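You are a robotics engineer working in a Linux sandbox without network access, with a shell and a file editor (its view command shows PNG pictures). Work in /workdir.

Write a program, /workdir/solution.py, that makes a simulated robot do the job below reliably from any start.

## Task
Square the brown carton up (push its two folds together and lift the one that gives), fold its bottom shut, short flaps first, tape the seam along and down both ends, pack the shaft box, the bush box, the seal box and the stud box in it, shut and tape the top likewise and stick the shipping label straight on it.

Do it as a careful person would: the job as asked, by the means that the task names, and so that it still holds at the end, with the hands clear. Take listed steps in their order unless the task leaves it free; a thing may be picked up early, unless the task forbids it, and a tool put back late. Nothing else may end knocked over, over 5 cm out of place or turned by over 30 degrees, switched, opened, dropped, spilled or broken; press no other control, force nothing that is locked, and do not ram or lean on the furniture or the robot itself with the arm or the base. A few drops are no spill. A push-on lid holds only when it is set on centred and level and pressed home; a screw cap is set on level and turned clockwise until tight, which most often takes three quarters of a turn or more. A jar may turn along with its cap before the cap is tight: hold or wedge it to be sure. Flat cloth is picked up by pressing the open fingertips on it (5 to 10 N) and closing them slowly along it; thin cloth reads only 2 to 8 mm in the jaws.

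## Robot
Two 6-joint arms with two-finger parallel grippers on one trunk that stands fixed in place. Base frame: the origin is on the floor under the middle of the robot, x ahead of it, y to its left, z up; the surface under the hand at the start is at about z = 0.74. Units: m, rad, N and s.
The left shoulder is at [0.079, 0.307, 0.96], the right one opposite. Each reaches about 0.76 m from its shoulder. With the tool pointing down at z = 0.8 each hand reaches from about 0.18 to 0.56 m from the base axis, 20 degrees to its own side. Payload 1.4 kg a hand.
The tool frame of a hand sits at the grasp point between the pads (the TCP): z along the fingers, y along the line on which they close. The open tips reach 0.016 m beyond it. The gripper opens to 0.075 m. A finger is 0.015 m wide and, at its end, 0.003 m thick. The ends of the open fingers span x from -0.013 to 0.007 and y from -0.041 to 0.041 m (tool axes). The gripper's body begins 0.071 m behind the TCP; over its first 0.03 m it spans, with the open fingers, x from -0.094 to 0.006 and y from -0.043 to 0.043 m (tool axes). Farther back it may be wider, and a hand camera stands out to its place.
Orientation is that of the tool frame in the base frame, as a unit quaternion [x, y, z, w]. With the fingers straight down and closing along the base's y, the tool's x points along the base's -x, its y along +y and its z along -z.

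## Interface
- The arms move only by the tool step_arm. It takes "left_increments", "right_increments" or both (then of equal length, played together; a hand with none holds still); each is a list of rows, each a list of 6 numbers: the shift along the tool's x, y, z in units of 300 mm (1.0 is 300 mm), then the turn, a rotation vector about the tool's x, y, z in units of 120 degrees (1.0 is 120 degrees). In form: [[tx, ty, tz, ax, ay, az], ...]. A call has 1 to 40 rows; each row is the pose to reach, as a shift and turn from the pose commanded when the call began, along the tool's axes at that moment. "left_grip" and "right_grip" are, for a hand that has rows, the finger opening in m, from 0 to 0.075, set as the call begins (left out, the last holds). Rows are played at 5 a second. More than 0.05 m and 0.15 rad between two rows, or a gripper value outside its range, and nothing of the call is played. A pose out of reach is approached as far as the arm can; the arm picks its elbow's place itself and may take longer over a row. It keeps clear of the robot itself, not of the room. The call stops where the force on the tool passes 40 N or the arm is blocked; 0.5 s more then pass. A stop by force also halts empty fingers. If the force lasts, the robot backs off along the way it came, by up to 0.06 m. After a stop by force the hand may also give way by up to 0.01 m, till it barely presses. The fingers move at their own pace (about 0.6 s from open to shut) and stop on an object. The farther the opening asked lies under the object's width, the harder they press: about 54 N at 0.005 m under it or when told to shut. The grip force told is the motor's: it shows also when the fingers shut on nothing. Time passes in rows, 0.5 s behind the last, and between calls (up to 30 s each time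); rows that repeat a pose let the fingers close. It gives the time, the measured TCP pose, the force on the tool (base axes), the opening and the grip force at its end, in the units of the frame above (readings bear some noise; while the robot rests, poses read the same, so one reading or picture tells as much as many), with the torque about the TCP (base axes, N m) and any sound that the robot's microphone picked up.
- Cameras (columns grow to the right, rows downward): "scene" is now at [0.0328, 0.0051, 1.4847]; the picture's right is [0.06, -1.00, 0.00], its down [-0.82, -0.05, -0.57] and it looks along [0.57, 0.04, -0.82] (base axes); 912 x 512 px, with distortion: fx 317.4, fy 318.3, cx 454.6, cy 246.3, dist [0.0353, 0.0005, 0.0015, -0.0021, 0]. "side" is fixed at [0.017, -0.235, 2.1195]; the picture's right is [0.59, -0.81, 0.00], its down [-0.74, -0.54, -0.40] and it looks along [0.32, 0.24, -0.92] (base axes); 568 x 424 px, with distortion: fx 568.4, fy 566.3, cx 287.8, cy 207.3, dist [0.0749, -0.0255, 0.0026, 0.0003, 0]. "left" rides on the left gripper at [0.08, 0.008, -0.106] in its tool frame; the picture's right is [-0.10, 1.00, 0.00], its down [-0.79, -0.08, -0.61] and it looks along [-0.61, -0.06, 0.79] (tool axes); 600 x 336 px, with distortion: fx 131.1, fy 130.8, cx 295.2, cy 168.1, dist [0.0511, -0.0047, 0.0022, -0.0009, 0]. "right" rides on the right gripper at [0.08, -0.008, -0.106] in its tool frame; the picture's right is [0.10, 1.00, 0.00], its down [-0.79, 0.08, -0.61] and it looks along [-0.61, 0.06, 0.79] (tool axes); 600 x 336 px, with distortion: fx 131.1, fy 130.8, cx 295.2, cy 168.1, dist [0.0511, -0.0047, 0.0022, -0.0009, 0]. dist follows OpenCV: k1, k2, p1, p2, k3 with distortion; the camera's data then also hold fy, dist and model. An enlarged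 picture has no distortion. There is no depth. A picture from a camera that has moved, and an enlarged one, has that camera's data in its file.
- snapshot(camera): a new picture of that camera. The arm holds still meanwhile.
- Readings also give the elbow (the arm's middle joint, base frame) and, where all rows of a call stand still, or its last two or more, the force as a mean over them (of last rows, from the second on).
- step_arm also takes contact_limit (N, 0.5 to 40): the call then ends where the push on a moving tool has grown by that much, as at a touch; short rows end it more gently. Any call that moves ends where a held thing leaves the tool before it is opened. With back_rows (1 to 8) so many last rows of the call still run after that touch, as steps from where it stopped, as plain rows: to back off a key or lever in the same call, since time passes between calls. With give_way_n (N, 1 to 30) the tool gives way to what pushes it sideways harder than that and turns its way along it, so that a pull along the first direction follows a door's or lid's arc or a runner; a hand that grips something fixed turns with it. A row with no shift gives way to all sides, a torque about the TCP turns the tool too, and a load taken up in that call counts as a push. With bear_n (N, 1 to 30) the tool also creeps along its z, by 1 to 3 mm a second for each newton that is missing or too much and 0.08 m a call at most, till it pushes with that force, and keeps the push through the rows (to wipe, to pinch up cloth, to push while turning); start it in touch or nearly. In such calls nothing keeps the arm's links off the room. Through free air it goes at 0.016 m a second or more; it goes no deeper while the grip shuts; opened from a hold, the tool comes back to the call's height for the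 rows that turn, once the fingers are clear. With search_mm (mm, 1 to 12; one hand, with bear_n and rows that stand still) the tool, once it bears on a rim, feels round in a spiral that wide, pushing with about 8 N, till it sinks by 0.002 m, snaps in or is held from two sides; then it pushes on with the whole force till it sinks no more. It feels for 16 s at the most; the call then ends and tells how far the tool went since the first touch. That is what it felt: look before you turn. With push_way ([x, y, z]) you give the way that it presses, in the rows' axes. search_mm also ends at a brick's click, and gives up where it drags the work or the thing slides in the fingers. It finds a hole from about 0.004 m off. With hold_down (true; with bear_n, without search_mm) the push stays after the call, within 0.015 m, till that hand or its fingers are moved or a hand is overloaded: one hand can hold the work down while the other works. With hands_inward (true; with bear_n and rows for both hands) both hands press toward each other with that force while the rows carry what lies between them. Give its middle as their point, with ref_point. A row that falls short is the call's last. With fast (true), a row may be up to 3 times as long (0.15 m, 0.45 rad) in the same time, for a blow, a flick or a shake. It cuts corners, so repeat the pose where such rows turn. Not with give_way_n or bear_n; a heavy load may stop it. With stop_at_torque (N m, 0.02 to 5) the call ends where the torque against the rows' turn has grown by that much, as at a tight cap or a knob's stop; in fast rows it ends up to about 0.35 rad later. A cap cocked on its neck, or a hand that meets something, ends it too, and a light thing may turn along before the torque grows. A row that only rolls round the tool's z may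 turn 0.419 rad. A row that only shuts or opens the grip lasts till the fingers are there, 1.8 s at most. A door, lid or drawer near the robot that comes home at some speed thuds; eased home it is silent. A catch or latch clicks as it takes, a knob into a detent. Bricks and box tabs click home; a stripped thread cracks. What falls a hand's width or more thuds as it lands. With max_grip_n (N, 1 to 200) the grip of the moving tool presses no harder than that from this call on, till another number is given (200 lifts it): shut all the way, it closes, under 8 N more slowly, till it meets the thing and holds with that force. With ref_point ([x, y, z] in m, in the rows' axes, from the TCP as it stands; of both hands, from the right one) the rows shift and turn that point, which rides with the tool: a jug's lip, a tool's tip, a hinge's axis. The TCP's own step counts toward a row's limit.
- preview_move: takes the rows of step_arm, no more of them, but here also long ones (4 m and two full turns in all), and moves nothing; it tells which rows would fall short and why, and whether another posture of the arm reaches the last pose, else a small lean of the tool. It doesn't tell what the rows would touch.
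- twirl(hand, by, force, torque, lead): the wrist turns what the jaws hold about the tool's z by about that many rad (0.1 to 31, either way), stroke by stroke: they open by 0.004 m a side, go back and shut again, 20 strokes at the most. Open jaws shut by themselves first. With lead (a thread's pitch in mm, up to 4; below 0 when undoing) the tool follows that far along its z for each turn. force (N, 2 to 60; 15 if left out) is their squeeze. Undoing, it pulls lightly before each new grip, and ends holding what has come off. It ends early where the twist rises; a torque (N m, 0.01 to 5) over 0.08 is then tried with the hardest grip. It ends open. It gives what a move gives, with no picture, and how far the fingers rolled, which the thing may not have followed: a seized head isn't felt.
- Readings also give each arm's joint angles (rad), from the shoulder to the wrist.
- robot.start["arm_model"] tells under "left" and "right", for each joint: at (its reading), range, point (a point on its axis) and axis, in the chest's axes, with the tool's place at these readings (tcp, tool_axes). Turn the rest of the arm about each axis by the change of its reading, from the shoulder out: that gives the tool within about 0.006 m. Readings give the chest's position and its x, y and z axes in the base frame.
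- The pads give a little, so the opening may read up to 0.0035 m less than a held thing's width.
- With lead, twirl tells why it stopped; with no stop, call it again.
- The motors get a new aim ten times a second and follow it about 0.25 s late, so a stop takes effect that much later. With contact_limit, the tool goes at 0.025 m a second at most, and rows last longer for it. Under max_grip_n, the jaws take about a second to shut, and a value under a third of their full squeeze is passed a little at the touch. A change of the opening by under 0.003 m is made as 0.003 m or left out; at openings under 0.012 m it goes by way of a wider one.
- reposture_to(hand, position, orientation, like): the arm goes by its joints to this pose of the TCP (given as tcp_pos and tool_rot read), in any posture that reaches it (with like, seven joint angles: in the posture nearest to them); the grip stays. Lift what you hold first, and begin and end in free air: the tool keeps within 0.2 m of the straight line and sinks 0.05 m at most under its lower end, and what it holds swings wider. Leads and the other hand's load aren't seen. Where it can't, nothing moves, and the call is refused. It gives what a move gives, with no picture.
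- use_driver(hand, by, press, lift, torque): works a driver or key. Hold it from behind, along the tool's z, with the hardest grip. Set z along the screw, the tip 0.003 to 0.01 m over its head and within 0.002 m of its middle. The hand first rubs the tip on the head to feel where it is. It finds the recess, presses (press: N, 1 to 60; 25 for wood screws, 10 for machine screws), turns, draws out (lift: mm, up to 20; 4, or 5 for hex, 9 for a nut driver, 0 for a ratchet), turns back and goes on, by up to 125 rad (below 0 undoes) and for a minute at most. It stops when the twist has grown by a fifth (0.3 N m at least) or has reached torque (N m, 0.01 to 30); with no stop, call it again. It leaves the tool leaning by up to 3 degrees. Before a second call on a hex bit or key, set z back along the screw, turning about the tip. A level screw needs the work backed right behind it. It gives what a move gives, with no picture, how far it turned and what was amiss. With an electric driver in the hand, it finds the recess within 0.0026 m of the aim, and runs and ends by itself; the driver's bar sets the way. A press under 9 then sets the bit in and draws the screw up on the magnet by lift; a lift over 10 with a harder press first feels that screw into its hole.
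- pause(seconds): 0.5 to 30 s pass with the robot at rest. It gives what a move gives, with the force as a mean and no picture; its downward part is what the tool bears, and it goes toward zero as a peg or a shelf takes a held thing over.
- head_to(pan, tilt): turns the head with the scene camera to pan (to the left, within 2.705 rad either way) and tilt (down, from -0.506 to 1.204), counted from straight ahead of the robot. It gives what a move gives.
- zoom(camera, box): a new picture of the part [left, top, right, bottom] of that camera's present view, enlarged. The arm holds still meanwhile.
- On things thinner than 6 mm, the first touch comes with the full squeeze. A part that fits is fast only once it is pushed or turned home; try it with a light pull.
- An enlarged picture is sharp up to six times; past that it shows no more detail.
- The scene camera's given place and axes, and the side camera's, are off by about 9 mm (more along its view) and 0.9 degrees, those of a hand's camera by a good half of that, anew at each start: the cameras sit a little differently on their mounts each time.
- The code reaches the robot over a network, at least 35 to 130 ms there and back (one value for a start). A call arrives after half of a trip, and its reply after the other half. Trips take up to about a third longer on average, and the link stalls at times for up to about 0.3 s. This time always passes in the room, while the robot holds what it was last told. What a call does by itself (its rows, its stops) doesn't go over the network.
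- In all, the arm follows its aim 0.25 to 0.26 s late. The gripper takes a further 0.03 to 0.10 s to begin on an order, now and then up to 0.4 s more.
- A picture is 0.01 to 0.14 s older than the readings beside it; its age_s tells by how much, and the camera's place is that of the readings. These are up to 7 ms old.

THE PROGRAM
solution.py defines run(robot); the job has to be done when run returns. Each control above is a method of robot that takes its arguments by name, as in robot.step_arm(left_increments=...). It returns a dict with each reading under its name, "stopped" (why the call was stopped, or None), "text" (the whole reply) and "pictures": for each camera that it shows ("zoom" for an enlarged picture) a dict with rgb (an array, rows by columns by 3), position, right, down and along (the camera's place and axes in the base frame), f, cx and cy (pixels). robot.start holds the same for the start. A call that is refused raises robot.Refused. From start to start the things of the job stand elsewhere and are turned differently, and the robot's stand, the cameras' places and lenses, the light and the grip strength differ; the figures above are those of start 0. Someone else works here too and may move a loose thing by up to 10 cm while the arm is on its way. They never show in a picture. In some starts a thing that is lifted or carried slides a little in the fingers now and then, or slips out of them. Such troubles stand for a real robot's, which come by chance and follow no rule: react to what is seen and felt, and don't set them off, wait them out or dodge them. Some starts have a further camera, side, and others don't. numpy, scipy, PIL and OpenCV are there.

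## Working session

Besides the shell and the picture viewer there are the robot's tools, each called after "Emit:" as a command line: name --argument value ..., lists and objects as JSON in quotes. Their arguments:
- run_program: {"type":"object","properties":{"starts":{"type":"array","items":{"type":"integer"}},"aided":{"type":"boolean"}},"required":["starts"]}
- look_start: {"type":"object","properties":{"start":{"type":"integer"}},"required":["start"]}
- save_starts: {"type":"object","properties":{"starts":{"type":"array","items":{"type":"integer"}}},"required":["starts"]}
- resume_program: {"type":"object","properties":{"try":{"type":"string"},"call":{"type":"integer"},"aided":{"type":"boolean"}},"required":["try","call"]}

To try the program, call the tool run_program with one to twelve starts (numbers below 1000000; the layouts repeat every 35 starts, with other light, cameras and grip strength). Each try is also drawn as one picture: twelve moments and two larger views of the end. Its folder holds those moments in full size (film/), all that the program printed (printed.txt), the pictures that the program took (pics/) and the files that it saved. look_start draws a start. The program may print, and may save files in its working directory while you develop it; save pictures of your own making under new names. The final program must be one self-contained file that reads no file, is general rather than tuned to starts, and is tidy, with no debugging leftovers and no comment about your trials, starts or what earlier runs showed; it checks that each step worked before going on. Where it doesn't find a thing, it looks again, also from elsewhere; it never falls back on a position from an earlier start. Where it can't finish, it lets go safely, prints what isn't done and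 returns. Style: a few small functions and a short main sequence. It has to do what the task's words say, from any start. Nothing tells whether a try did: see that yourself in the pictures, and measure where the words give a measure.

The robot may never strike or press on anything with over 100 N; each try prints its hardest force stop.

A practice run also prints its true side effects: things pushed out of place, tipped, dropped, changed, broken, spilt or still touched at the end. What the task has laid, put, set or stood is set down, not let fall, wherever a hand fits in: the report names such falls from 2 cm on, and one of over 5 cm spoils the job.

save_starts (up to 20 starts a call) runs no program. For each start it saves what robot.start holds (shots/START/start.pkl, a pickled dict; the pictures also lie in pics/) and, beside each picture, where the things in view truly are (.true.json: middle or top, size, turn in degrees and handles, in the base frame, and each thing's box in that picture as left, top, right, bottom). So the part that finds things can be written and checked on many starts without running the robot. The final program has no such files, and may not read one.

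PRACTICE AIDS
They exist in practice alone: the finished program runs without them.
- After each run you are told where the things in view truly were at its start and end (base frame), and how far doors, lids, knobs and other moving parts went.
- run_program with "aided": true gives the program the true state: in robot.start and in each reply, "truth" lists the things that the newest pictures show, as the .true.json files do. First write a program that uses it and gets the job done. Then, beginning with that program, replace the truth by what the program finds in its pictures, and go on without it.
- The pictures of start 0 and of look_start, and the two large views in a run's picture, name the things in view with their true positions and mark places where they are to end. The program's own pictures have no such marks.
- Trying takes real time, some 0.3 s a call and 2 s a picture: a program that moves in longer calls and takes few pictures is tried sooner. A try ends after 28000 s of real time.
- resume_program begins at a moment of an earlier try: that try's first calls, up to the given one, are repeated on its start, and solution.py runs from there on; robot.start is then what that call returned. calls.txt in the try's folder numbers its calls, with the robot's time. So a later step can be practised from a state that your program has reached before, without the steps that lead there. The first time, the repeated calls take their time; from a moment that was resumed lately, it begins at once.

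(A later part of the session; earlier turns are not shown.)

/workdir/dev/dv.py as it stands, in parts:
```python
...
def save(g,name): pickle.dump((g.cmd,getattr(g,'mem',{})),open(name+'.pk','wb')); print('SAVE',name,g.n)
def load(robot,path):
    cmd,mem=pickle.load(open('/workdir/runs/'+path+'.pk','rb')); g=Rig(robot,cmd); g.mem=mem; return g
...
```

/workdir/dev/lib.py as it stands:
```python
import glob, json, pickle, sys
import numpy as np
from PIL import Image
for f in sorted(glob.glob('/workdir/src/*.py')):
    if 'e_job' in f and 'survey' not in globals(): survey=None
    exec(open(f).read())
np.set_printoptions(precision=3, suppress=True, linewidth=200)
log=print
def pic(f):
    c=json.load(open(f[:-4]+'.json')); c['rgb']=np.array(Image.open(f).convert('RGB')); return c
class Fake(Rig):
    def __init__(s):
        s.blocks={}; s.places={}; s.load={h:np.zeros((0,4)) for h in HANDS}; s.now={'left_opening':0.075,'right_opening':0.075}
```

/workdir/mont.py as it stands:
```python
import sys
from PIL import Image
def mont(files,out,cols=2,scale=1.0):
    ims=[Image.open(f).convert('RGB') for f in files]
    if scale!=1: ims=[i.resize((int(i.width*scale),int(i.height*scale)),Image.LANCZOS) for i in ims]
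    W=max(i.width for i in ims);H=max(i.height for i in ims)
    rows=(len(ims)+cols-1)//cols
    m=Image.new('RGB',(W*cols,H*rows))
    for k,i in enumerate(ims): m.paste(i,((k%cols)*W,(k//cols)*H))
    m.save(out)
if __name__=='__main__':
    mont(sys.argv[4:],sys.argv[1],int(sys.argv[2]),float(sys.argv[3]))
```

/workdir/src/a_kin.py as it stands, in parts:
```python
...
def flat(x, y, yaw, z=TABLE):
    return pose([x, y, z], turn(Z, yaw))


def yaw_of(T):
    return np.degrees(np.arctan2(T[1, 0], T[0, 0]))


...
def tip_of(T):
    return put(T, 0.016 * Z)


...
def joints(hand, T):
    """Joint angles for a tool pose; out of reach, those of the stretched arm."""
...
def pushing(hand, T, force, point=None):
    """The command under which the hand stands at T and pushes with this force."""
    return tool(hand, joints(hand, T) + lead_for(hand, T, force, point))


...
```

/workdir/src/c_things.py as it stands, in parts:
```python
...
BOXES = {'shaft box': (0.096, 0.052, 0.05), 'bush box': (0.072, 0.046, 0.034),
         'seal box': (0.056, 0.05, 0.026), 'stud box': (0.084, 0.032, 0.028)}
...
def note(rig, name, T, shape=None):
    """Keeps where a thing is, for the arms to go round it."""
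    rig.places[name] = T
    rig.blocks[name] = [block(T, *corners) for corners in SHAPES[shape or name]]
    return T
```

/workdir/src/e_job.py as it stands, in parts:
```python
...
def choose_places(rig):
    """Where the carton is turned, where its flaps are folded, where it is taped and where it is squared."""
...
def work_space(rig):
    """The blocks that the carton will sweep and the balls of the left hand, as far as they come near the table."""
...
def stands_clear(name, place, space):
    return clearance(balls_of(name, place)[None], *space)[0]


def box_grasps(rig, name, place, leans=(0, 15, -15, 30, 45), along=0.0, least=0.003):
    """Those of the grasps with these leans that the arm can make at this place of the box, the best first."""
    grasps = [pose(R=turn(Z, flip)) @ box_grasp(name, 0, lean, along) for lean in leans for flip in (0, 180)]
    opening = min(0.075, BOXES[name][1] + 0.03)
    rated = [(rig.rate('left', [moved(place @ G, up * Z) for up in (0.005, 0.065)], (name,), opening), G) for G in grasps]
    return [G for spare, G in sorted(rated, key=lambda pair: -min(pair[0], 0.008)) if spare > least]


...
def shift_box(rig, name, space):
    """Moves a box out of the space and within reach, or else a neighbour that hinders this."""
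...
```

```bash
cd /workdir; for s in 14 15 19 3 1; do echo "#### $s"; sed -n '/== 3/,$p' runs/071_start$s/o.txt | grep -v "^carton flat" | cut -c1-200 | grep -v "^lift\|^long 0.[1-8]" ; done
```

```text
#### 14
== 3 crack trials: call 50 t 109 cpu 14 real 377
TRIAL 0 45 [np.float64(2.0), np.float64(2.0), np.float64(3.7)] [np.float64(1.4), np.float64(4.3)] 0.0 0.0
TRIAL 0.009 45 [np.float64(2.0), np.float64(3.8)] [np.float64(0.6), np.float64(8.6)] 0.0096 0.0091
TRIAL 0.009 35 [np.float64(2.0), np.float64(3.3), np.float64(3.5), np.float64(4.2)] [np.float64(2.4), np.float64(8.2)] 0.0096 0.0084
TRIAL 0.012 35 [np.float64(2.0), np.float64(2.3), np.float64(2.4), np.float64(2.2)] [np.float64(1.9), np.float64(9.6)] 0.0125 0.0122
TRIAL 0.006 35 [np.float64(2.0), np.float64(3.4), np.float64(3.5), np.float64(3.6)] [np.float64(1.9), np.float64(6.8)] 0.0053 0.0041
crack 0 24 2.0 -8.7
crack 4 24 3.9 -9.0
crack 9 22 8.9 -9.2
crack 16 15 16.2 -7.8
crack 22 11 20.9 -8.0
crack 28 8 26.2 -10.1
cracked True 4.8
  STOP 121 stopped in row 5 (right hand): the held thing left the tool; the commanded pose is now the measured  []
square 93.7
== 4 turning it bottom up: call 128 t 272 cpu 15 real 923
carton lying [0.424 0.036] 0.827 1.7 bw=86 lw=94 rw=94
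turn 1 0.0058077465932014245 {'right': -75, 'left': -60}
== 5 folding the short bottom flaps: call 135 t 292 cpu 15 real 991
carton bottom open [0.491 0.036] 0.876 10.6 bw=97 lw=83 rw=83
== 6 folding the long bottom flaps: call 141 t 347 cpu 16 real 1142
carton bottom open [0.487 0.083] 0.876 57.9 btf=-5 bw=141 lbf=4 lw=39 rw=39
carton bottom open [0.421 0.015] 0.876 67.8 bw=141 fbf=-2 lbf=5 lw=39 rw=39
carton bottom open [ 0.419 -0.019] 0.876 61.5 bw=140 fbf=-3 lbf=6 lw=40 rw=40
carton bottom open [ 0.425 -0.027] 0.876 53.0 bw=134 fbf=-2 lbf=6 lw=46 rw=46
long 0 bw=134 fbf=-2 ftf=2 lbf=6 lw=46 rw=46 [array([ 0.188,  0.071, -0.023]), array([ 0.166, -0.488,  0.632])] [0.    0.    0.136]
long 0.9 bw=167 lw=13 rw=13 [array([ 0.599, -1.322, -2.313]), array([ 0.26 ,  0.6  , -0.993])] [-0.001  0.     0.136]
long 1 bbf=2 bw=171 lw=9 rw=9 [array([ 0.687, -1.259, -2.562]), array([ 0.348,  0.91 , -1.874])] [-0.     0.     0.136]
long 1 bbf=2 bw=171 lw=9 rw=9 [array([ 0.697, -1.153, -2.612]), array([ 0.388,  1.062, -2.561])] [-0.     0.     0.136]
== 7 taping the bottom: call 197 t 448 cpu 16 real 1488
gun [0.387, -0.531, 0.769] -179.0 0
carton bottom ajar [ 0.444 -0.055] 0.876 97.3 bw=146 lw=34 rw=34
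carton bottom shut [ 0.445 -0.07 ] 0.876 88.6 bw=136 fbf=-13 lbf=20 lw=44
roll (-0.17, -0.06, -3) (0, 0) ('true [ 19.946 -175.1  -81.887] read [ -1.517 -173.449 -67.172]', array([4., 1.])) 
roll (-0.137, -0.06, -3) (0, 0) ('true [  4.54 -156.89  -54.926] read [ -18.169 -149.931 -40.792]', array([6., 1.])) 
  STOP 217 None ['row 7 (row 7: joint 5 at its end (1 is at the shoulder); short by 0.005 m and 0.052 rad)']
roll (-0.137, -0.06, -3) (6, 0) ('true [ 3.137 -89.615 -59.346] read [-20.609 -85.938 -48.695]', array([34.,  8.])) 
  STOP 218 None ['row 3 (row 3: joint 5 at its end (1 is at the shoulder); short by 0.008 m and 0.017 rad)']
roll (-0.137, -0.003, -3) (6, 0) ('true [ 2.037 -80.927 -47.817] read [-20.587 -77.574 -37.036]', array([39.,  9.])) 
  STOP 219 None ['row 4 (row 4: joint 5 at its end (1 is at the shoulder); short by 0.008 m and 0.017 rad)']
roll (-0.133, 0.009, -3) (4, -4) ('true [ 2.89 -81.627 -25.412] read [-19.123 -76.216 -13.645]', array([39.,  9.])) 
roll (-0.02, 0.0125, -15) (0, -7) ('true [-10.584 -55.792 26.203] read [-28.506 -46.064 39.378]', array([43., 12.])) 
  STOP 224 stopped in row 13 (left hand): the force on the tool passed its limit at 40 N (the readings are from []
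roll (0.122, 0.0125, -48) (0, -7) ('true [-42.943 191.955 -56.672] read [-50.639 197.331 -36.318]', array([157.,  -1.])) 
roll (0.133, 0.009, -48) (-4, -4) ('true [-35.599 134.281 -5.3 ] read [-44.707 143.421 17.106]', array([157.,  -1.])) 
roll (0.137, -0.003, -48) (-6, 0) ('true [-28.35  91.377 57.865] read [-39.654 103.273 80.226]', array([157.,  -1.])) 
roll (0.137, -0.06, -48) (-6, 0) ('true [-28.632 93.563  0.056] read [-39.763 105.501 23.202]', array([157.,  -1.])) 
roll (0.137, -0.06, -20) (-5, 0) ('true [ -8.474 82.842 -11.008] read [-26.329 89.072  5.388]', array([157.,  -1.])) 
roll (0.17, 0.04, -35) (0, 0) ('true [-13.83 175.302 60.093] read [-24.014 182.809 78.466]', array([157.,  -1.])) 
  STOP 232 None ['row 23 (row 23: joint 4 at its end (1 is at the shoulder); short by 0.033 m and 0.105 rad)']
Traceback (most recent call last):
  File "solution.py", line 1453, in run
    try: step(rig)
         ~~~~^^^^^
  File "solution.py", line 1415, in <lambda>
    ('taping the bottom', lambda rig: tape(rig, 'bottom')),
                                      ~~~~^^^^^^^^^^^^^^^
  File "solution.py", line 1126, in tape
    rig.retire('left')
    ~~~~~~~~~~^^^^^^^^
  File "solution.py", line 383, in retire
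    self.travel(hand, pose([0.2, 0.62 * SIGN[hand], 1.0], aim(55 * SIGN[hand])))
    ~~~~~~~~~~~^^^^^^^^^^^^^^^^^^^^^^^^^^^^^^^^^^^^^^^^^^^^^^^^^^^^^^^^^^^^^^^^^
  File "solution.py", line 378, in travel
    raise Trouble('an arm was stopped on its way')
<run_path>.Trouble: an arm was stopped on its way

#### 15
== 3 crack trials: call 50 t 109 cpu 15 real 371
TRIAL 0 45 [np.float64(2.0), np.float64(2.0), np.float64(6.7)] [np.float64(2.3), np.float64(1.8)] 0.0 0.0
TRIAL 0.009 45 [np.float64(2.0), np.float64(3.9)] [np.float64(1.7), np.float64(6.3)] 0.0097 0.0092
TRIAL 0.009 35 [np.float64(2.0), np.float64(5.0)] [np.float64(1.7), np.float64(6.6)] 0.0097 0.0092
TRIAL 0.012 35 [np.float64(2.0), np.float64(3.1), np.float64(3.3), np.float64(4.4)] [np.float64(2.0), np.float64(7.6)] 0.0126 0.0122
  STOP 88 stopped in row 5 (right hand): the force on the tool passed its limit at 40 N (the readings are from []
TRIAL 0.006 35 [np.float64(2.0), np.float64(2.0), np.float64(2.0), np.float64(2.0)] [np.float64(14.3), np.float64(14.1)] 0.0059 0.0059
crack 0 24 2.0 -9.5
crack 4 24 3.4 -9.7
crack 9 22 9.8 -9.7
crack 16 15 15.8 -7.0
crack 22 11 21.5 -8.3
crack 28 8 27.3 -10.5
cracked True 5.4
  STOP 117 stopped in row 4 (right hand): the held thing left the tool; the commanded pose is now the measured  []
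  STOP 123 stopped in row 4 (left hand): the arm was blocked (hand on something outside); the commanded pose is []
  STOP 124 stopped in row 1 (left hand): the arm was blocked; the commanded pose is now the measured one []
  STOP 125 stopped in row 1 (left hand): the force on the tool passed its limit at 40 N (the readings are from  []
square 93.5
== 4 turning it bottom up: call 127 t 270 cpu 16 real 897
carton lying [0.396 0.219] 0.826 6.3 bw=86 lw=94 rw=94
turn 1 -0.029526002231091187 {'right': -90, 'left': -45}
Traceback (most recent call last):
  File "solution.py", line 1453, in run
    try: step(rig)
         ~~~~^^^^^
  File "solution.py", line 1412, in <lambda>
    ('turning it bottom up', lambda rig: turn_over(rig, 1, 'lying', 'bottom open')),
                                         ~~~~~~~~~^^^^^^^^^^^^^^^^^^^^^^^^^^^^^^^^
  File "solution.py", line 938, in turn_over
    raise Trouble('the carton stands where it cannot be turned')
<run_path>.Trouble: the carton stands where it cannot be turned

#### 19
== 3 crack trials: call 49 t 99 cpu 12 real 347
  STOP 53 stopped in row 11 (left hand): the force on the tool passed its limit at 40 N (the readings are from []
TRIAL 0 45 [np.float64(2.0), np.float64(2.0), np.float64(2.0), np.float64(2.0)] [np.float64(3.5), np.float64(6.3)] 0.0 0.0
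TRIAL 0.009 45 [np.float64(2.0), np.float64(3.1), np.float64(3.0), np.float64(3.3)] [np.float64(0.7), np.float64(8.2)] 0.0096 0.0084
  STOP 75 stopped in row 11 (left hand): the force on the tool passed its limit at 40 N (the readings are from []
TRIAL 0.009 35 [np.float64(2.0), np.float64(2.0), np.float64(2.0), np.float64(2.0)] [np.float64(0.6), np.float64(8.0)] 0.01 0.01
TRIAL 0.012 35 [np.float64(2.0), np.float64(3.2), np.float64(3.3), np.float64(3.4)] [np.float64(0.7), np.float64(8.2)] 0.0124 0.0114
TRIAL 0.006 35 [np.float64(2.0), np.float64(2.8), np.float64(2.8), np.float64(2.9)] [np.float64(0.6), np.float64(5.8)] 0.0056 0.0044
crack 0 24 2.0 -8.0
crack 4 24 3.7 -8.5
crack 9 22 9.6 -8.2
crack 16 15 15.4 -6.6
crack 22 11 21.6 -7.6
crack 28 8 28.0 -10.1
cracked True 4.6
  STOP 125 stopped in row 8 (right hand): the held thing left the tool; the commanded pose is now the measured  []
square 93.7
== 4 turning it bottom up: call 133 t 268 cpu 13 real 898
carton lying [0.395 0.132] 0.827 7.5 bw=86 lw=94 rw=94
turn 1 0.009848170182269446 {'right': -75, 'left': -60}
== 5 folding the short bottom flaps: call 140 t 286 cpu 13 real 964
carton bottom open [0.444 0.006] 0.876 -3.8 bw=88 lw=92 rw=92
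== 6 folding the long bottom flaps: call 146 t 342 cpu 13 real 1148
carton bottom open [0.442 0.006] 0.876 -4.1 bw=88 lbf=93 lw=92 rbf=88
carton bottom open [ 0.44  -0.032] 0.876 59.6 bw=92 lbf=93 lw=88 rbf=88 rw=88
carton bottom open [ 0.42  -0.027] 0.876 43.7 bw=92 lbf=93 lw=88 rbf=88 rw=88
long 0 bw=92 lbf=93 lw=88 rbf=88 rw=88 [array([-0.287,  0.5  ,  0.742]), array([ 0.338, -0.574,  0.282])] [ 0.    -0.     0.136]
long 0.9 bbf=78 bw=88 fbf=70 ftf=2 lbf=93 lw=92 rbf=89 rw=92 [array([-2.76 , -3.048, -5.203]), array([ 3.246,  1.436, -5.562])] [ 0.009 -0.009  0.136]
long 1 bbf=88 bw=88 fbf=82 ftf=2 lbf=93 lw=92 rbf=90 rw=92 [array([-1.908, -2.255, -6.219]), array([ 2.567, -0.31 , -5.454])] [ 0.009 -0.009  0.136]
long 1 bbf=90 bw=88 fbf=83 ftf=2 lbf=93 lw=92 rbf=90 rw=92 [array([-1.271, -1.266, -6.477]), array([ 1.919, -1.805, -5.08 ])] [ 0.009 -0.009  0.136]
== 7 taping the bottom: call 189 t 432 cpu 14 real 1436
gun [0.363, -0.594, 0.769] 177.0 0
carton bottom ajar [ 0.436 -0.029] 0.876 67.8 bbf=53 bw=90 fbf=49 lbf=93 lw=90 rbf=88
carton bottom shut [ 0.436 -0.029] 0.876 67.8 bbf=90 bw=90 fbf=90 lbf=93 lw=90 rbf=90
roll (-0.17, -0.06, -3) (0, 0) ('true [ -1.215 -155.945 -62.064] read [  3.81 -169.094 -65.114]', array([ 2., -0.])) 
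roll (-0.137, -0.06, -3) (0, 0) ('true [ -0.795 -136.54  -56.161] read [  4.598 -150.044 -59.03 ]', array([ 2., -0.])) 
roll (-0.137, -0.06, -3) (6, 0) ('true [ -1.385 -137.92  -54.623] read [  4.933 -143.275 -58.658]', array([0., 0.])) 
roll (-0.137, -0.003, -3) (6, 0) ('true [ -4.347 -133.2   -7.294] read [  3.131 -140.804 -10.281]', array([0., 3.])) rip, rip
roll (-0.133, 0.009, -3) (4, -4) ('true [ -5.938 -136.34  -12.474] read [ -1.386 -142.512 -15.315]', array([-2.,  1.])) rip, rip
roll (-0.02, 0.0125, -15) (0, -7) ('true [-25.352 -57.044 -15.292] read [-19.889 -64.493 -18.447]', array([-8., 80.])) rip, rip
roll (0.122, 0.0125, -48) (0, -7) ('true [-50.993 140.892 -54.007] read [-39.656 127.541 -53.159]', array([130.,  32.])) , ripripsnap
roll (0.133, 0.009, -48) (-4, -4) ('true [-43.655 114.047 -21.922] read [-32.553 99.98 -18.775]', array([130.,  32.])) , ripripsnap
roll (0.137, -0.003, -48) (-6, 0) ('true [-29.812 94.645 16.184] read [-17.693 80.888 20.001]', array([130.,  32.])) , ripripsnap
roll (0.137, -0.06, -48) (-6, 0) ('true [-27.661 94.603 -42.198] read [-17.492 80.148 -37.781]', array([130.,  32.])) , ripripsnap
roll (0.137, -0.06, -20) (-5, 0) ('true [ -6.8  89.003 -37.385] read [ 3.216 71.968 -37.503]', array([130.,  32.])) , ripripsnap
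roll (0.17, 0.04, -35) (0, 0) ('true [ -5.795 172.835 42.592] read [ 4.662 158.452 44.402]', array([130.,  32.])) , ripripsnap
== 8 turning it upright: call 225 t 514 cpu 16 real 1866
carton bottom shut [0.455 0.106] 0.876 12.1 bbf=53 bw=92 fbf=53 lbf=93 lw=88 rbf=89 rw=88
carton bottom shut [0.455 0.106] 0.876 12.1 bbf=53 bw=92 fbf=53 lbf=93 lw=88 rbf=89 rw=88
turn 2 0.01068294129654428 {'right': -75, 'left': -75}
carton lying [0.447 0.006] 0.829 -5.7 bbf=53 btf=7 bw=90 fbf=52 lbf=91 lw=90 rbf=88 rw=90
turn 3 -0.006582516608565414 {'right': -75, 'left': -90}
== 9 end: call 247 t 580 real 2089
#### 3
== 3 crack trials: call 42 t 85 cpu 13 real 306
TRIAL 0 45 [np.float64(2.0), np.float64(2.0), np.float64(2.0), np.float64(6.2)] [np.float64(1.3), np.float64(2.3)] 0.0 0.0
TRIAL 0.009 45 [np.float64(2.0), np.float64(2.1), np.float64(2.5), np.float64(2.8)] [np.float64(1.4), np.float64(6.4)] 0.0097 0.0109
TRIAL 0.009 35 [np.float64(2.0), np.float64(2.0), np.float64(3.8)] [np.float64(0.4), np.float64(6.3)] 0.0097 0.0109
TRIAL 0.012 35 [np.float64(2.0), np.float64(2.0), np.float64(2.0), np.float64(2.0)] [np.float64(0.2), np.float64(10.2)] 0.0105 0.0168
  STOP 88 None ['row 4 (row 4: joint 4 at its end (1 is at the shoulder); short by 0.009 m and 0.035 rad)']
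TRIAL 0.006 35 [np.float64(2.0), np.float64(2.0), np.float64(2.0), np.float64(2.0)] [np.float64(9.4), np.float64(22.1)] 0.0175 0.0129
  STOP 95 None ["row 14 (row 14: the arm can't take that pose from this posture; short by 0.008 m and 0.0 rad)"]
  STOP 99 None ['row 4 (row 4: joint 4 at its end (1 is at the shoulder); short by 0.009 m and 0.017 rad)']
crack 0 24 2.0 -182.2
crack 4 24 2.0 -188.9
crack 9 22 2.0 -183.9
crack 16 15 2.0 -146.4
crack 22 11 2.0 -128.9
crack 28 8 2.0 -124.7
  STOP 107 stopped in row 3 (right hand): the held thing left the tool; the commanded pose is now the measured  []
cracked True 2.0
  STOP 108 None ['row 2 (row 2: joint 4 at its end (1 is at the shoulder); short by 0.009 m and 0.017 rad)']
  STOP 116 None ['row 20 (row 20: joint 4 at its end (1 is at the shoulder); short by 0.011 m and 0.0 rad)']
  STOP 117 None ['row 1 (row 1: joint 4 at its end (1 is at the shoulder); short by 0.005 m and 0.035 rad)']
  STOP 118 None ['row 1 (row 1: joint 4 at its end (1 is at the shoulder); short by 0.008 m and 0.0 rad)']
  STOP 119 None ['row 1 (row 1: joint 4 at its end (1 is at the shoulder); short by 0.006 m and 0.0 rad)']
  STOP 120 None ['row 4 (row 4: joint 4 at its end (1 is at the shoulder); short by 0.018 m and 0.0 rad)']
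crack 0 24 2.0 -8.0
crack 4 24 7.3 -8.7
crack 9 22 12.5 -9.1
crack 16 15 19.1 -8.5
crack 22 11 24.0 -9.0
crack 28 8 2.3 -34.6
  STOP 132 None ['row 10 (row 10: joint 4 at its end (1 is at the shoulder); short by 0.007 m and 0.0 rad)']
cracked True 2.3
  STOP 142 stopped in row 4 (right hand): the held thing left the tool; the commanded pose is now the measured  []
square 93.7
== 4 turning it bottom up: call 149 t 293 cpu 15 real 963
carton lying [0.376 0.144] 0.827 19.9 bw=86 lw=94 rw=94
turn 1 0.00737644734646763 {'right': -75, 'left': -60}
== 5 folding the short bottom flaps: call 156 t 311 cpu 15 real 1019
carton bottom open [ 0.445 -0.   ] 0.876 -1.6 bw=90 lw=90 rw=90
== 6 folding the long bottom flaps: call 162 t 367 cpu 16 real 1176
carton bottom open [0.443 0.001] 0.876 -1.5 bw=90 lbf=88 lw=90 rbf=90
carton bottom open [ 0.47  -0.027] 0.876 54.2 bw=92 lbf=88 lw=88 rbf=89 rw=88
long 0 bw=92 lbf=88 lw=88 rbf=89 rw=88 [array([ 0.028, -0.251,  0.423]), array([ 0.265, -0.479,  0.466])] [-0.001  0.001  0.137]
long 0.9 bbf=73 bw=89 fbf=72 lbf=89 lw=91 rbf=89 rw=91 [array([-1.838, -2.791, -5.162]), array([ 3.188,  0.975, -5.164])] [ 0.005 -0.011  0.136]
long 1 bbf=80 bw=88 fbf=83 lbf=90 lw=92 rbf=90 rw=92 [array([-1.435, -1.804, -6.171]), array([ 2.727, -0.016, -5.457])] [ 0.005 -0.011  0.136]
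long 1 bbf=81 bw=88 fbf=83 lbf=90 lw=92 rbf=90 rw=92 [array([-1.09 , -0.812, -6.862]), array([ 2.253, -0.533, -5.647])] [ 0.005 -0.011  0.136]
== 7 taping the bottom: call 192 t 441 cpu 16 real 1427
gun [0.34, -0.603, 0.769] 92.0 0
carton bottom ajar [ 0.482 -0.03 ] 0.876 74.2 bbf=48 bw=89 fbf=50 lbf=88 lw=91 rbf=90
  STOP 206 stopped in row 10 (left hand): the arm was blocked (hand on something outside); the commanded pose i []
carton bottom shut [ 0.484 -0.015] 0.876 72.3 bbf=48 bw=92 fbf=57 lbf=89 lw=88 rbf=90
roll (-0.17, -0.06, -3) (0, 0) ('true [ -22.053 -177.173 -87.957] read [  0.115 -168.887 -87.393]', array([0., 1.])) 
roll (-0.137, -0.06, -3) (0, 0) ('true [ -0.029 -137.623 -58.956] read [ 22.021 -130.095 -58.532]', array([0., 1.])) 
roll (-0.137, -0.06, -3) (6, 0) ('true [  0.132 -107.055 -60.512] read [ 20.995 -93.379 -59.779]', array([ 7., 32.])) 
roll (-0.137, -0.003, -3) (6, 0) ('true [ -0.814 -104.493  -2.918] read [ 22.074 -93.141 -2.979]', array([ 7., 33.])) 
roll (-0.133, 0.009, -3) (4, -4) ('true [ -3.004 -105.805 -11.056] read [ 17.625 -94.997 -12.337]', array([ 7., 33.])) 
roll (-0.02, 0.0125, -15) (0, -7) ('true [ 15.116 -78.92  5.625] read [ 9.374 -67.248  1.169]', array([ 4., 34.])) 
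roll (0.122, 0.0125, -48) (0, -7) ('true [ -5.521 117.415 -34.918] read [-17.938 124.247 -40.093]', array([40., 36.])) 
roll (0.133, 0.009, -48) (-4, -4) ('true [ 6.384 115.04  -8.372] read [ -8.251 118.209 -14.47 ]', array([41., 35.])) 
roll (0.137, -0.003, -48) (-6, 0) ('true [18.252 98.37 31.982] read [ 3.691 100.294 22.448]', array([42., 35.])) 
roll (0.137, -0.06, -48) (-6, 0) ('true [40.072 93.255 29.668] read [26.899 94.289 15.663]', array([42., 35.])) 
roll (0.137, -0.06, -20) (-5, 0) ('true [53.231 83.772 10.475] read [39.228 84.568 2.823]', array([45., 35.])) 
roll (0.17, 0.04, -35) (0, 0) ('true [ 39.438 176.708 44.333] read [ 24.708 178.373 41.07 ]', array([46., 35.])) 
  STOP 228 None ['row 20 (row 20: joint 4 at its end (1 is at the shoulder); short by 0.027 m and 0.105 rad)']
Traceback (most recent call last):
  File "solution.py", line 1453, in run
    try: step(rig)
         ~~~~^^^^^
  File "solution.py", line 1415, in <lambda>
    ('taping the bottom', lambda rig: tape(rig, 'bottom')),
                                      ~~~~^^^^^^^^^^^^^^^
  File "solution.py", line 1126, in tape
    rig.retire('left')
    ~~~~~~~~~~^^^^^^^^
  File "solution.py", line 383, in retire
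    self.travel(hand, pose([0.2, 0.62 * SIGN[hand], 1.0], aim(55 * SIGN[hand])))
    ~~~~~~~~~~~^^^^^^^^^^^^^^^^^^^^^^^^^^^^^^^^^^^^^^^^^^^^^^^^^^^^^^^^^^^^^^^^^
  File "solution.py", line 378, in travel
    raise Trouble('an arm was stopped on its way')
<run_path>.Trouble: an arm was stopped on its way

#### 1
```

```bash
cd /workdir && tail -22 runs/071_start1/o.txt | cut -c1-160; ls runs/071_start19 runs/071_start19/film; grep -n "" runs/071_start19/calls.txt | sed -n '186,226p' | cut -c1-110
```

```text
shaft box [0.628, 0.256, 0.765] 17.0 0
bush box [0.726, 0.146, 0.757] -41.0 0
seal box [0.428, 0.374, 0.753] 0.0 0
stud box [0.348, 0.343, 0.754] 89.0 0
shaft box [0.628, 0.256, 0.765] 17.0 0
bush box [0.726, 0.146, 0.757] -41.0 0
seal box [0.428, 0.374, 0.753] 0.0 0
stud box [0.348, 0.343, 0.754] 89.0 0
shaft box [0.628, 0.256, 0.765] 17.0 0
bush box [0.726, 0.146, 0.757] -41.0 0
seal box [0.428, 0.374, 0.753] 0.0 0
stud box [0.348, 0.343, 0.754] 89.0 0
Traceback (most recent call last):
  File "solution.py", line 1453, in run
    try: step(rig)
         ~~~~^^^^^
  File "solution.py", line 1266, in clear_table
    return clear_boxes(rig, space, space)
  File "solution.py", line 1255, in clear_boxes
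    raise Trouble('the boxes could not be moved out of the way')
<run_path>.Trouble: the boxes could not be moved out of the way

runs/071_start19:
calls.txt
cases.pk
film
film.png
o.txt
pics
printed.txt
solution.py
steps.pk

runs/071_start19/film:
00_0s.png
01_20s.png
02_50s.png
03_83s.png
04_109s.png
05_137s.png
06_164s.png
07_206s.png
08_276s.png
09_377s.png
10_477s.png
11_580s.png
186:186 398.5 s step_arm
187:187 399.3 s step_arm
188:188 429.8 s pause
189:189 432.2 s step_arm
190:190 432.3 s zoom
191:191 437.6 s step_arm
192:192 438.4 s step_arm
193:193 439.6 s step_arm
194:194 441.0 s step_arm
195:195 442.1 s step_arm
196:196 442.2 s zoom
197:197 445.5 s step_arm
198:198 446.7 s step_arm
199:199 447.6 s step_arm
200:200 448.6 s step_arm
201:201 449.6 s step_arm
202:202 450.6 s step_arm
203:203 452.6 s step_arm
204:204 452.6 s zoom
205:205 462.4 s step_arm
206:206 463.8 s step_arm
207:207 465.4 s step_arm
208:208 465.5 s zoom
209:209 466.9 s step_arm
210:210 468.9 s step_arm
211:211 471.0 s step_arm
212:212 472.0 s step_arm
213:213 477.0 s step_arm
214:214 479.4 s step_arm
215:215 482.8 s step_arm
216:216 483.8 s step_arm
217:217 486.2 s step_arm
218:218 493.2 s step_arm
219:219 494.6 s step_arm
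220:220 495.9 s step_arm
221:221 498.1 s step_arm
222:222 501.2 s step_arm
223:223 506.2 s step_arm
224:224 508.6 s step_arm
225:225 514.0 s step_arm
226:226 523.2 s step_arm
```

View /workdir/runs/071_start19/film.png

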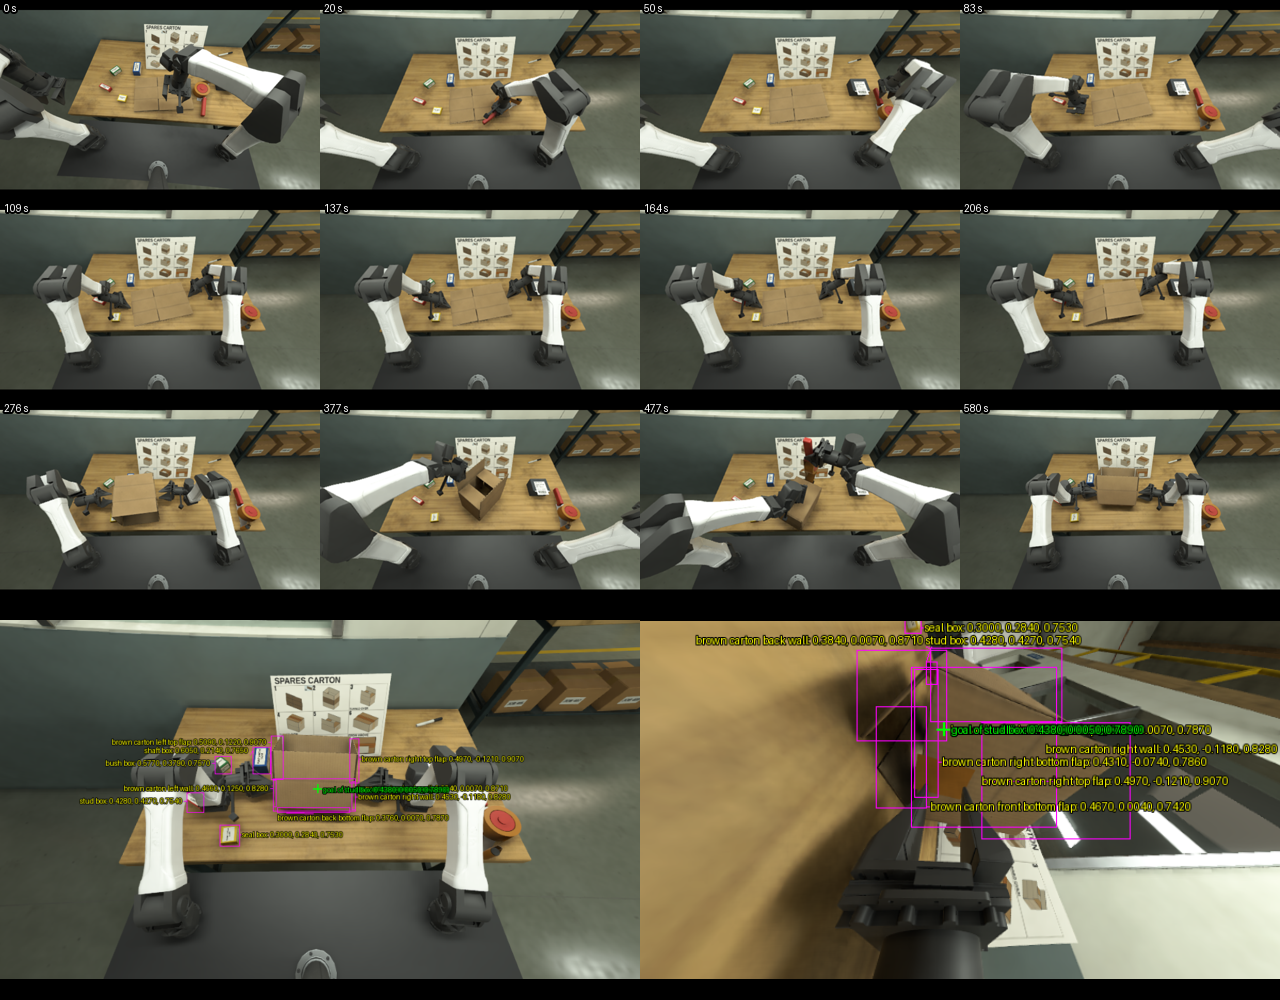

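```bash
cd /workdir && cat > dev/cases.py <<'E'
import pickle, sys, glob
from PIL import Image
def cases(run):
    out = []
    with open(f'/workdir/runs/{run}/cases.pk', 'rb') as f:
        while True:
            try: out.append(pickle.load(f))
            except EOFError: return out
if __name__ == '__main__':
    files = []
    for a in sys.argv[1:]:
        run, calls = a.split(':')
        for c in cases(run):
            if str(c[1]) in calls.split(',') or c[0] in calls.split(','):
                fn = f'/tmp/c_{run}_{c[1]}.png'; Image.fromarray(c[2]['rgb']).save(fn); files.append(fn)
    print(' '.join(files))
E
grep "STOP" runs/071_start1/o.txt | cut -c1-170 | head; python3 -c "
exec(open('dev/cases.py').read().split('if __name')[0])
for r in ('071_start14','071_start19','071_start3'): print([(c[0],c[1]) for c in cases(r) if c[1]>120])"
python3 mont.py v/a.png 3 0.55 $(python3 dev/cases.py 071_start14:129,136,142 071_start19:196,204,roller 071_start3:"bottom ajar,bottom shut,roller")
```

```text
[('lying', 129), ('bottom open', 136), ('bottom open', 143), ('bottom open', 156), ('bottom open', 169), ('bottom open', 182), ('gun', 198), ('bottom ajar', 204), ('bottom shut', 212), ('roller', 215)]
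[('lying', 134), ('bottom open', 141), ('bottom open', 148), ('bottom open', 161), ('bottom open', 174), ('gun', 190), ('bottom ajar', 196), ('bottom shut', 204), ('roller', 208), ('bottom shut', 233), ('bottom shut', 234), ('lying', 241)]
[('flat', 121), ('lying', 150), ('bottom open', 157), ('bottom open', 164), ('bottom open', 177), ('gun', 193), ('bottom ajar', 199), ('bottom shut', 207), ('roller', 211)]
```

View /workdir/v/a.png

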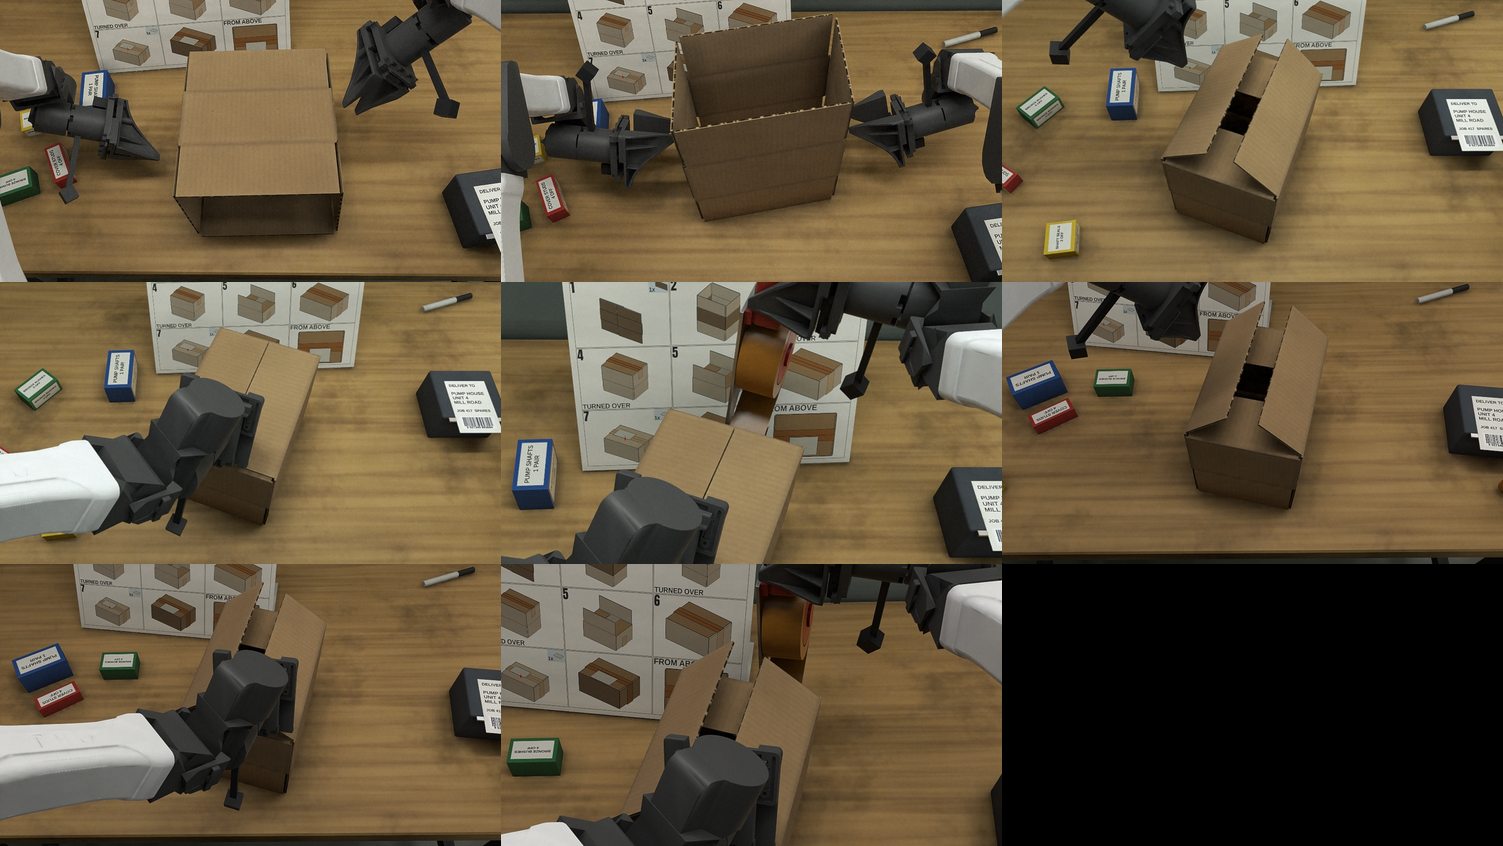

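```bash
cd /workdir && ls runs/071_start14/film runs/071_start1/film; sed -n '129,143p' runs/071_start14/calls.txt | tr '\n' ';'; python3 mont.py v/a.png 2 0.8 runs/071_start14/film/08* runs/071_start14/film/09* runs/071_start1/film/08* runs/071_start1/film/09* runs/071_start1/film/10* $(python3 dev/cases.py 071_start14:143)
```

```text
runs/071_start1/film:
00_0s.png
01_14s.png
02_27s.png
03_53s.png
04_69s.png
05_88s.png
06_99s.png
07_121s.png
08_140s.png
09_168s.png
10_187s.png
11_198s.png

runs/071_start14/film:
00_0s.png
01_22s.png
02_54s.png
03_77s.png
04_104s.png
05_130s.png
06_165s.png
07_206s.png
08_280s.png
09_363s.png
10_477s.png
11_531s.png
129 272.1 s zoom;130 274.6 s step_arm;131 280.3 s step_arm;132 281.3 s step_arm;133 289.3 s step_arm;134 290.8 s step_arm;135 291.7 s step_arm;136 291.8 s zoom;137 299.2 s step_arm;138 306.1 s step_arm;139 313.4 s step_arm;140 344.0 s pause;141 347.4 s step_arm;142 352.5 s step_arm;143 352.6 s zoom;
```

View /workdir/v/a.png

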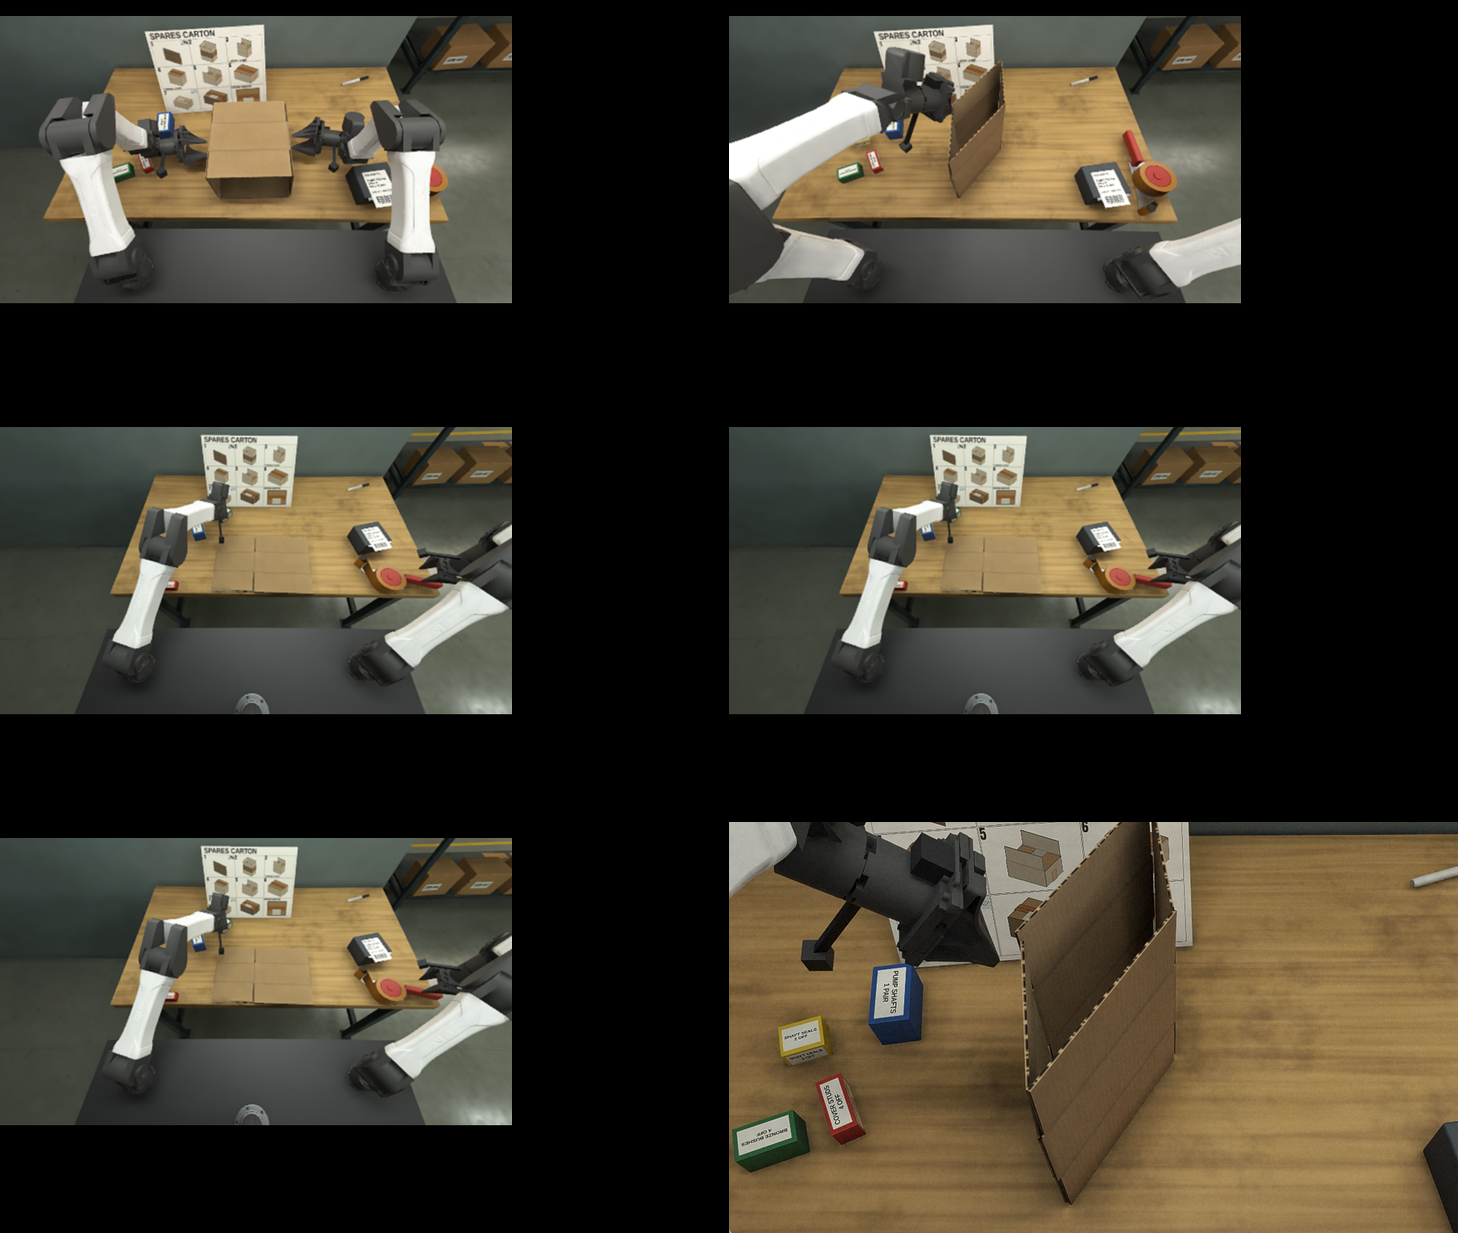

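```bash
cd /workdir && sed -n '/== 2/,$p' runs/071_start1/o.txt | grep "bush\|carton" | cut -c1-80 | head -8; sed -n '58,74p' runs/071_start1/calls.txt | tr '\n' ';'; python3 - <<'E'
exec(open('dev/lib.py').read())
st=pickle.loads(pickle.load(open('runs/071_start1/steps.pk','rb'))[2])
rig=Fake(); rig.__dict__.update(st)
choose_places(rig)
note(rig,'seal box',flat(0.428,0.374,0)); note(rig,'stud box',flat(0.348,0.343,89))
space=work_space(rig)
print({k:(v[:2,3],round(yaw_of(v))) for k,v in rig.places.items()})
print(len(box_grasps(rig,'bush box',rig.places['bush box'])), [stands_clear(n,rig.places[n],space) for n in BOXES])
def slide_box(rig,name,place,T): print('slide',name,place[:2,3],yaw_of(place),tip_of(T),T[:3,2],joints('left',T), pushing('left',T,-4*Z)[:3,3]-T[:3,3])
def pick(rig,*a): print('pick',a[1]); return False
for n in ('shaft box','bush box'):
    try: shift_box(rig,n,space)
    except Exception as e: print(e)
E
```

```text
carton flat [0.463 0.047] 0.748 -1.7 bw=178
bush box [0.725, 0.146, 0.757] -41.0 0
bush box [0.725, 0.146, 0.757] -41.0 0
bush box [0.725, 0.146, 0.757] -41.0 0
bush box [0.725, 0.146, 0.757] -41.0 0
bush box [0.725, 0.146, 0.757] -41.0 0
bush box [0.725, 0.146, 0.757] -41.0 0
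bush box [0.726, 0.146, 0.757] -41.0 0
58 117.3 s step_arm;59 121.1 s step_arm;60 123.1 s step_arm;61 125.0 s step_arm;62 125.8 s step_arm;63 126.5 s step_arm;64 130.3 s step_arm;65 132.3 s step_arm;66 134.2 s step_arm;67 135.0 s step_arm;68 135.8 s step_arm;69 139.5 s step_arm;70 141.7 s step_arm;71 143.6 s step_arm;72 144.4 s step_arm;73 145.2 s step_arm;74 148.9 s step_arm;{'feeder': (array([ 0.565, -0.51 ]), 14), 'label': (array([ 0.54 , -0.516]), 14), 'gun': (array([ 0.37, -0.57]), 75), 'gun home': (array([ 0.53, -0.33]), 7), 'carton': (array([0.463, 0.047]), -2), 'shaft box': (array([0.628, 0.256]), 17), 'bush box': (array([0.725, 0.146]), -41), 'seal box': (array([0.428, 0.374]), 0), 'stud box': (array([0.348, 0.343]), 89), 'station': (array([0.45, 0.  ]), 0), 'bench': (array([0.45, 0.  ]), 0), 'squaring': (array([0.46, 0.03]), 5), 'bottom taping': (array([ 0.51, -0.03]), 55), 'top taping': (array([0.51, 0.03]), 55)}
0 [np.float64(-0.0032446428145844353), np.float64(-0.035000000000000045), np.float64(0.005995109287876839), np.float64(0.005487004734454876)]
pick shaft box
slide bush box [0.686 0.155] -15.999999999999996 [0.73  0.145 0.774] [ 0.746 -0.173 -0.643] [-0.228  1.298  0.747  0.223  0.    -0.   ] [-0.025  0.006 -0.039]
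```

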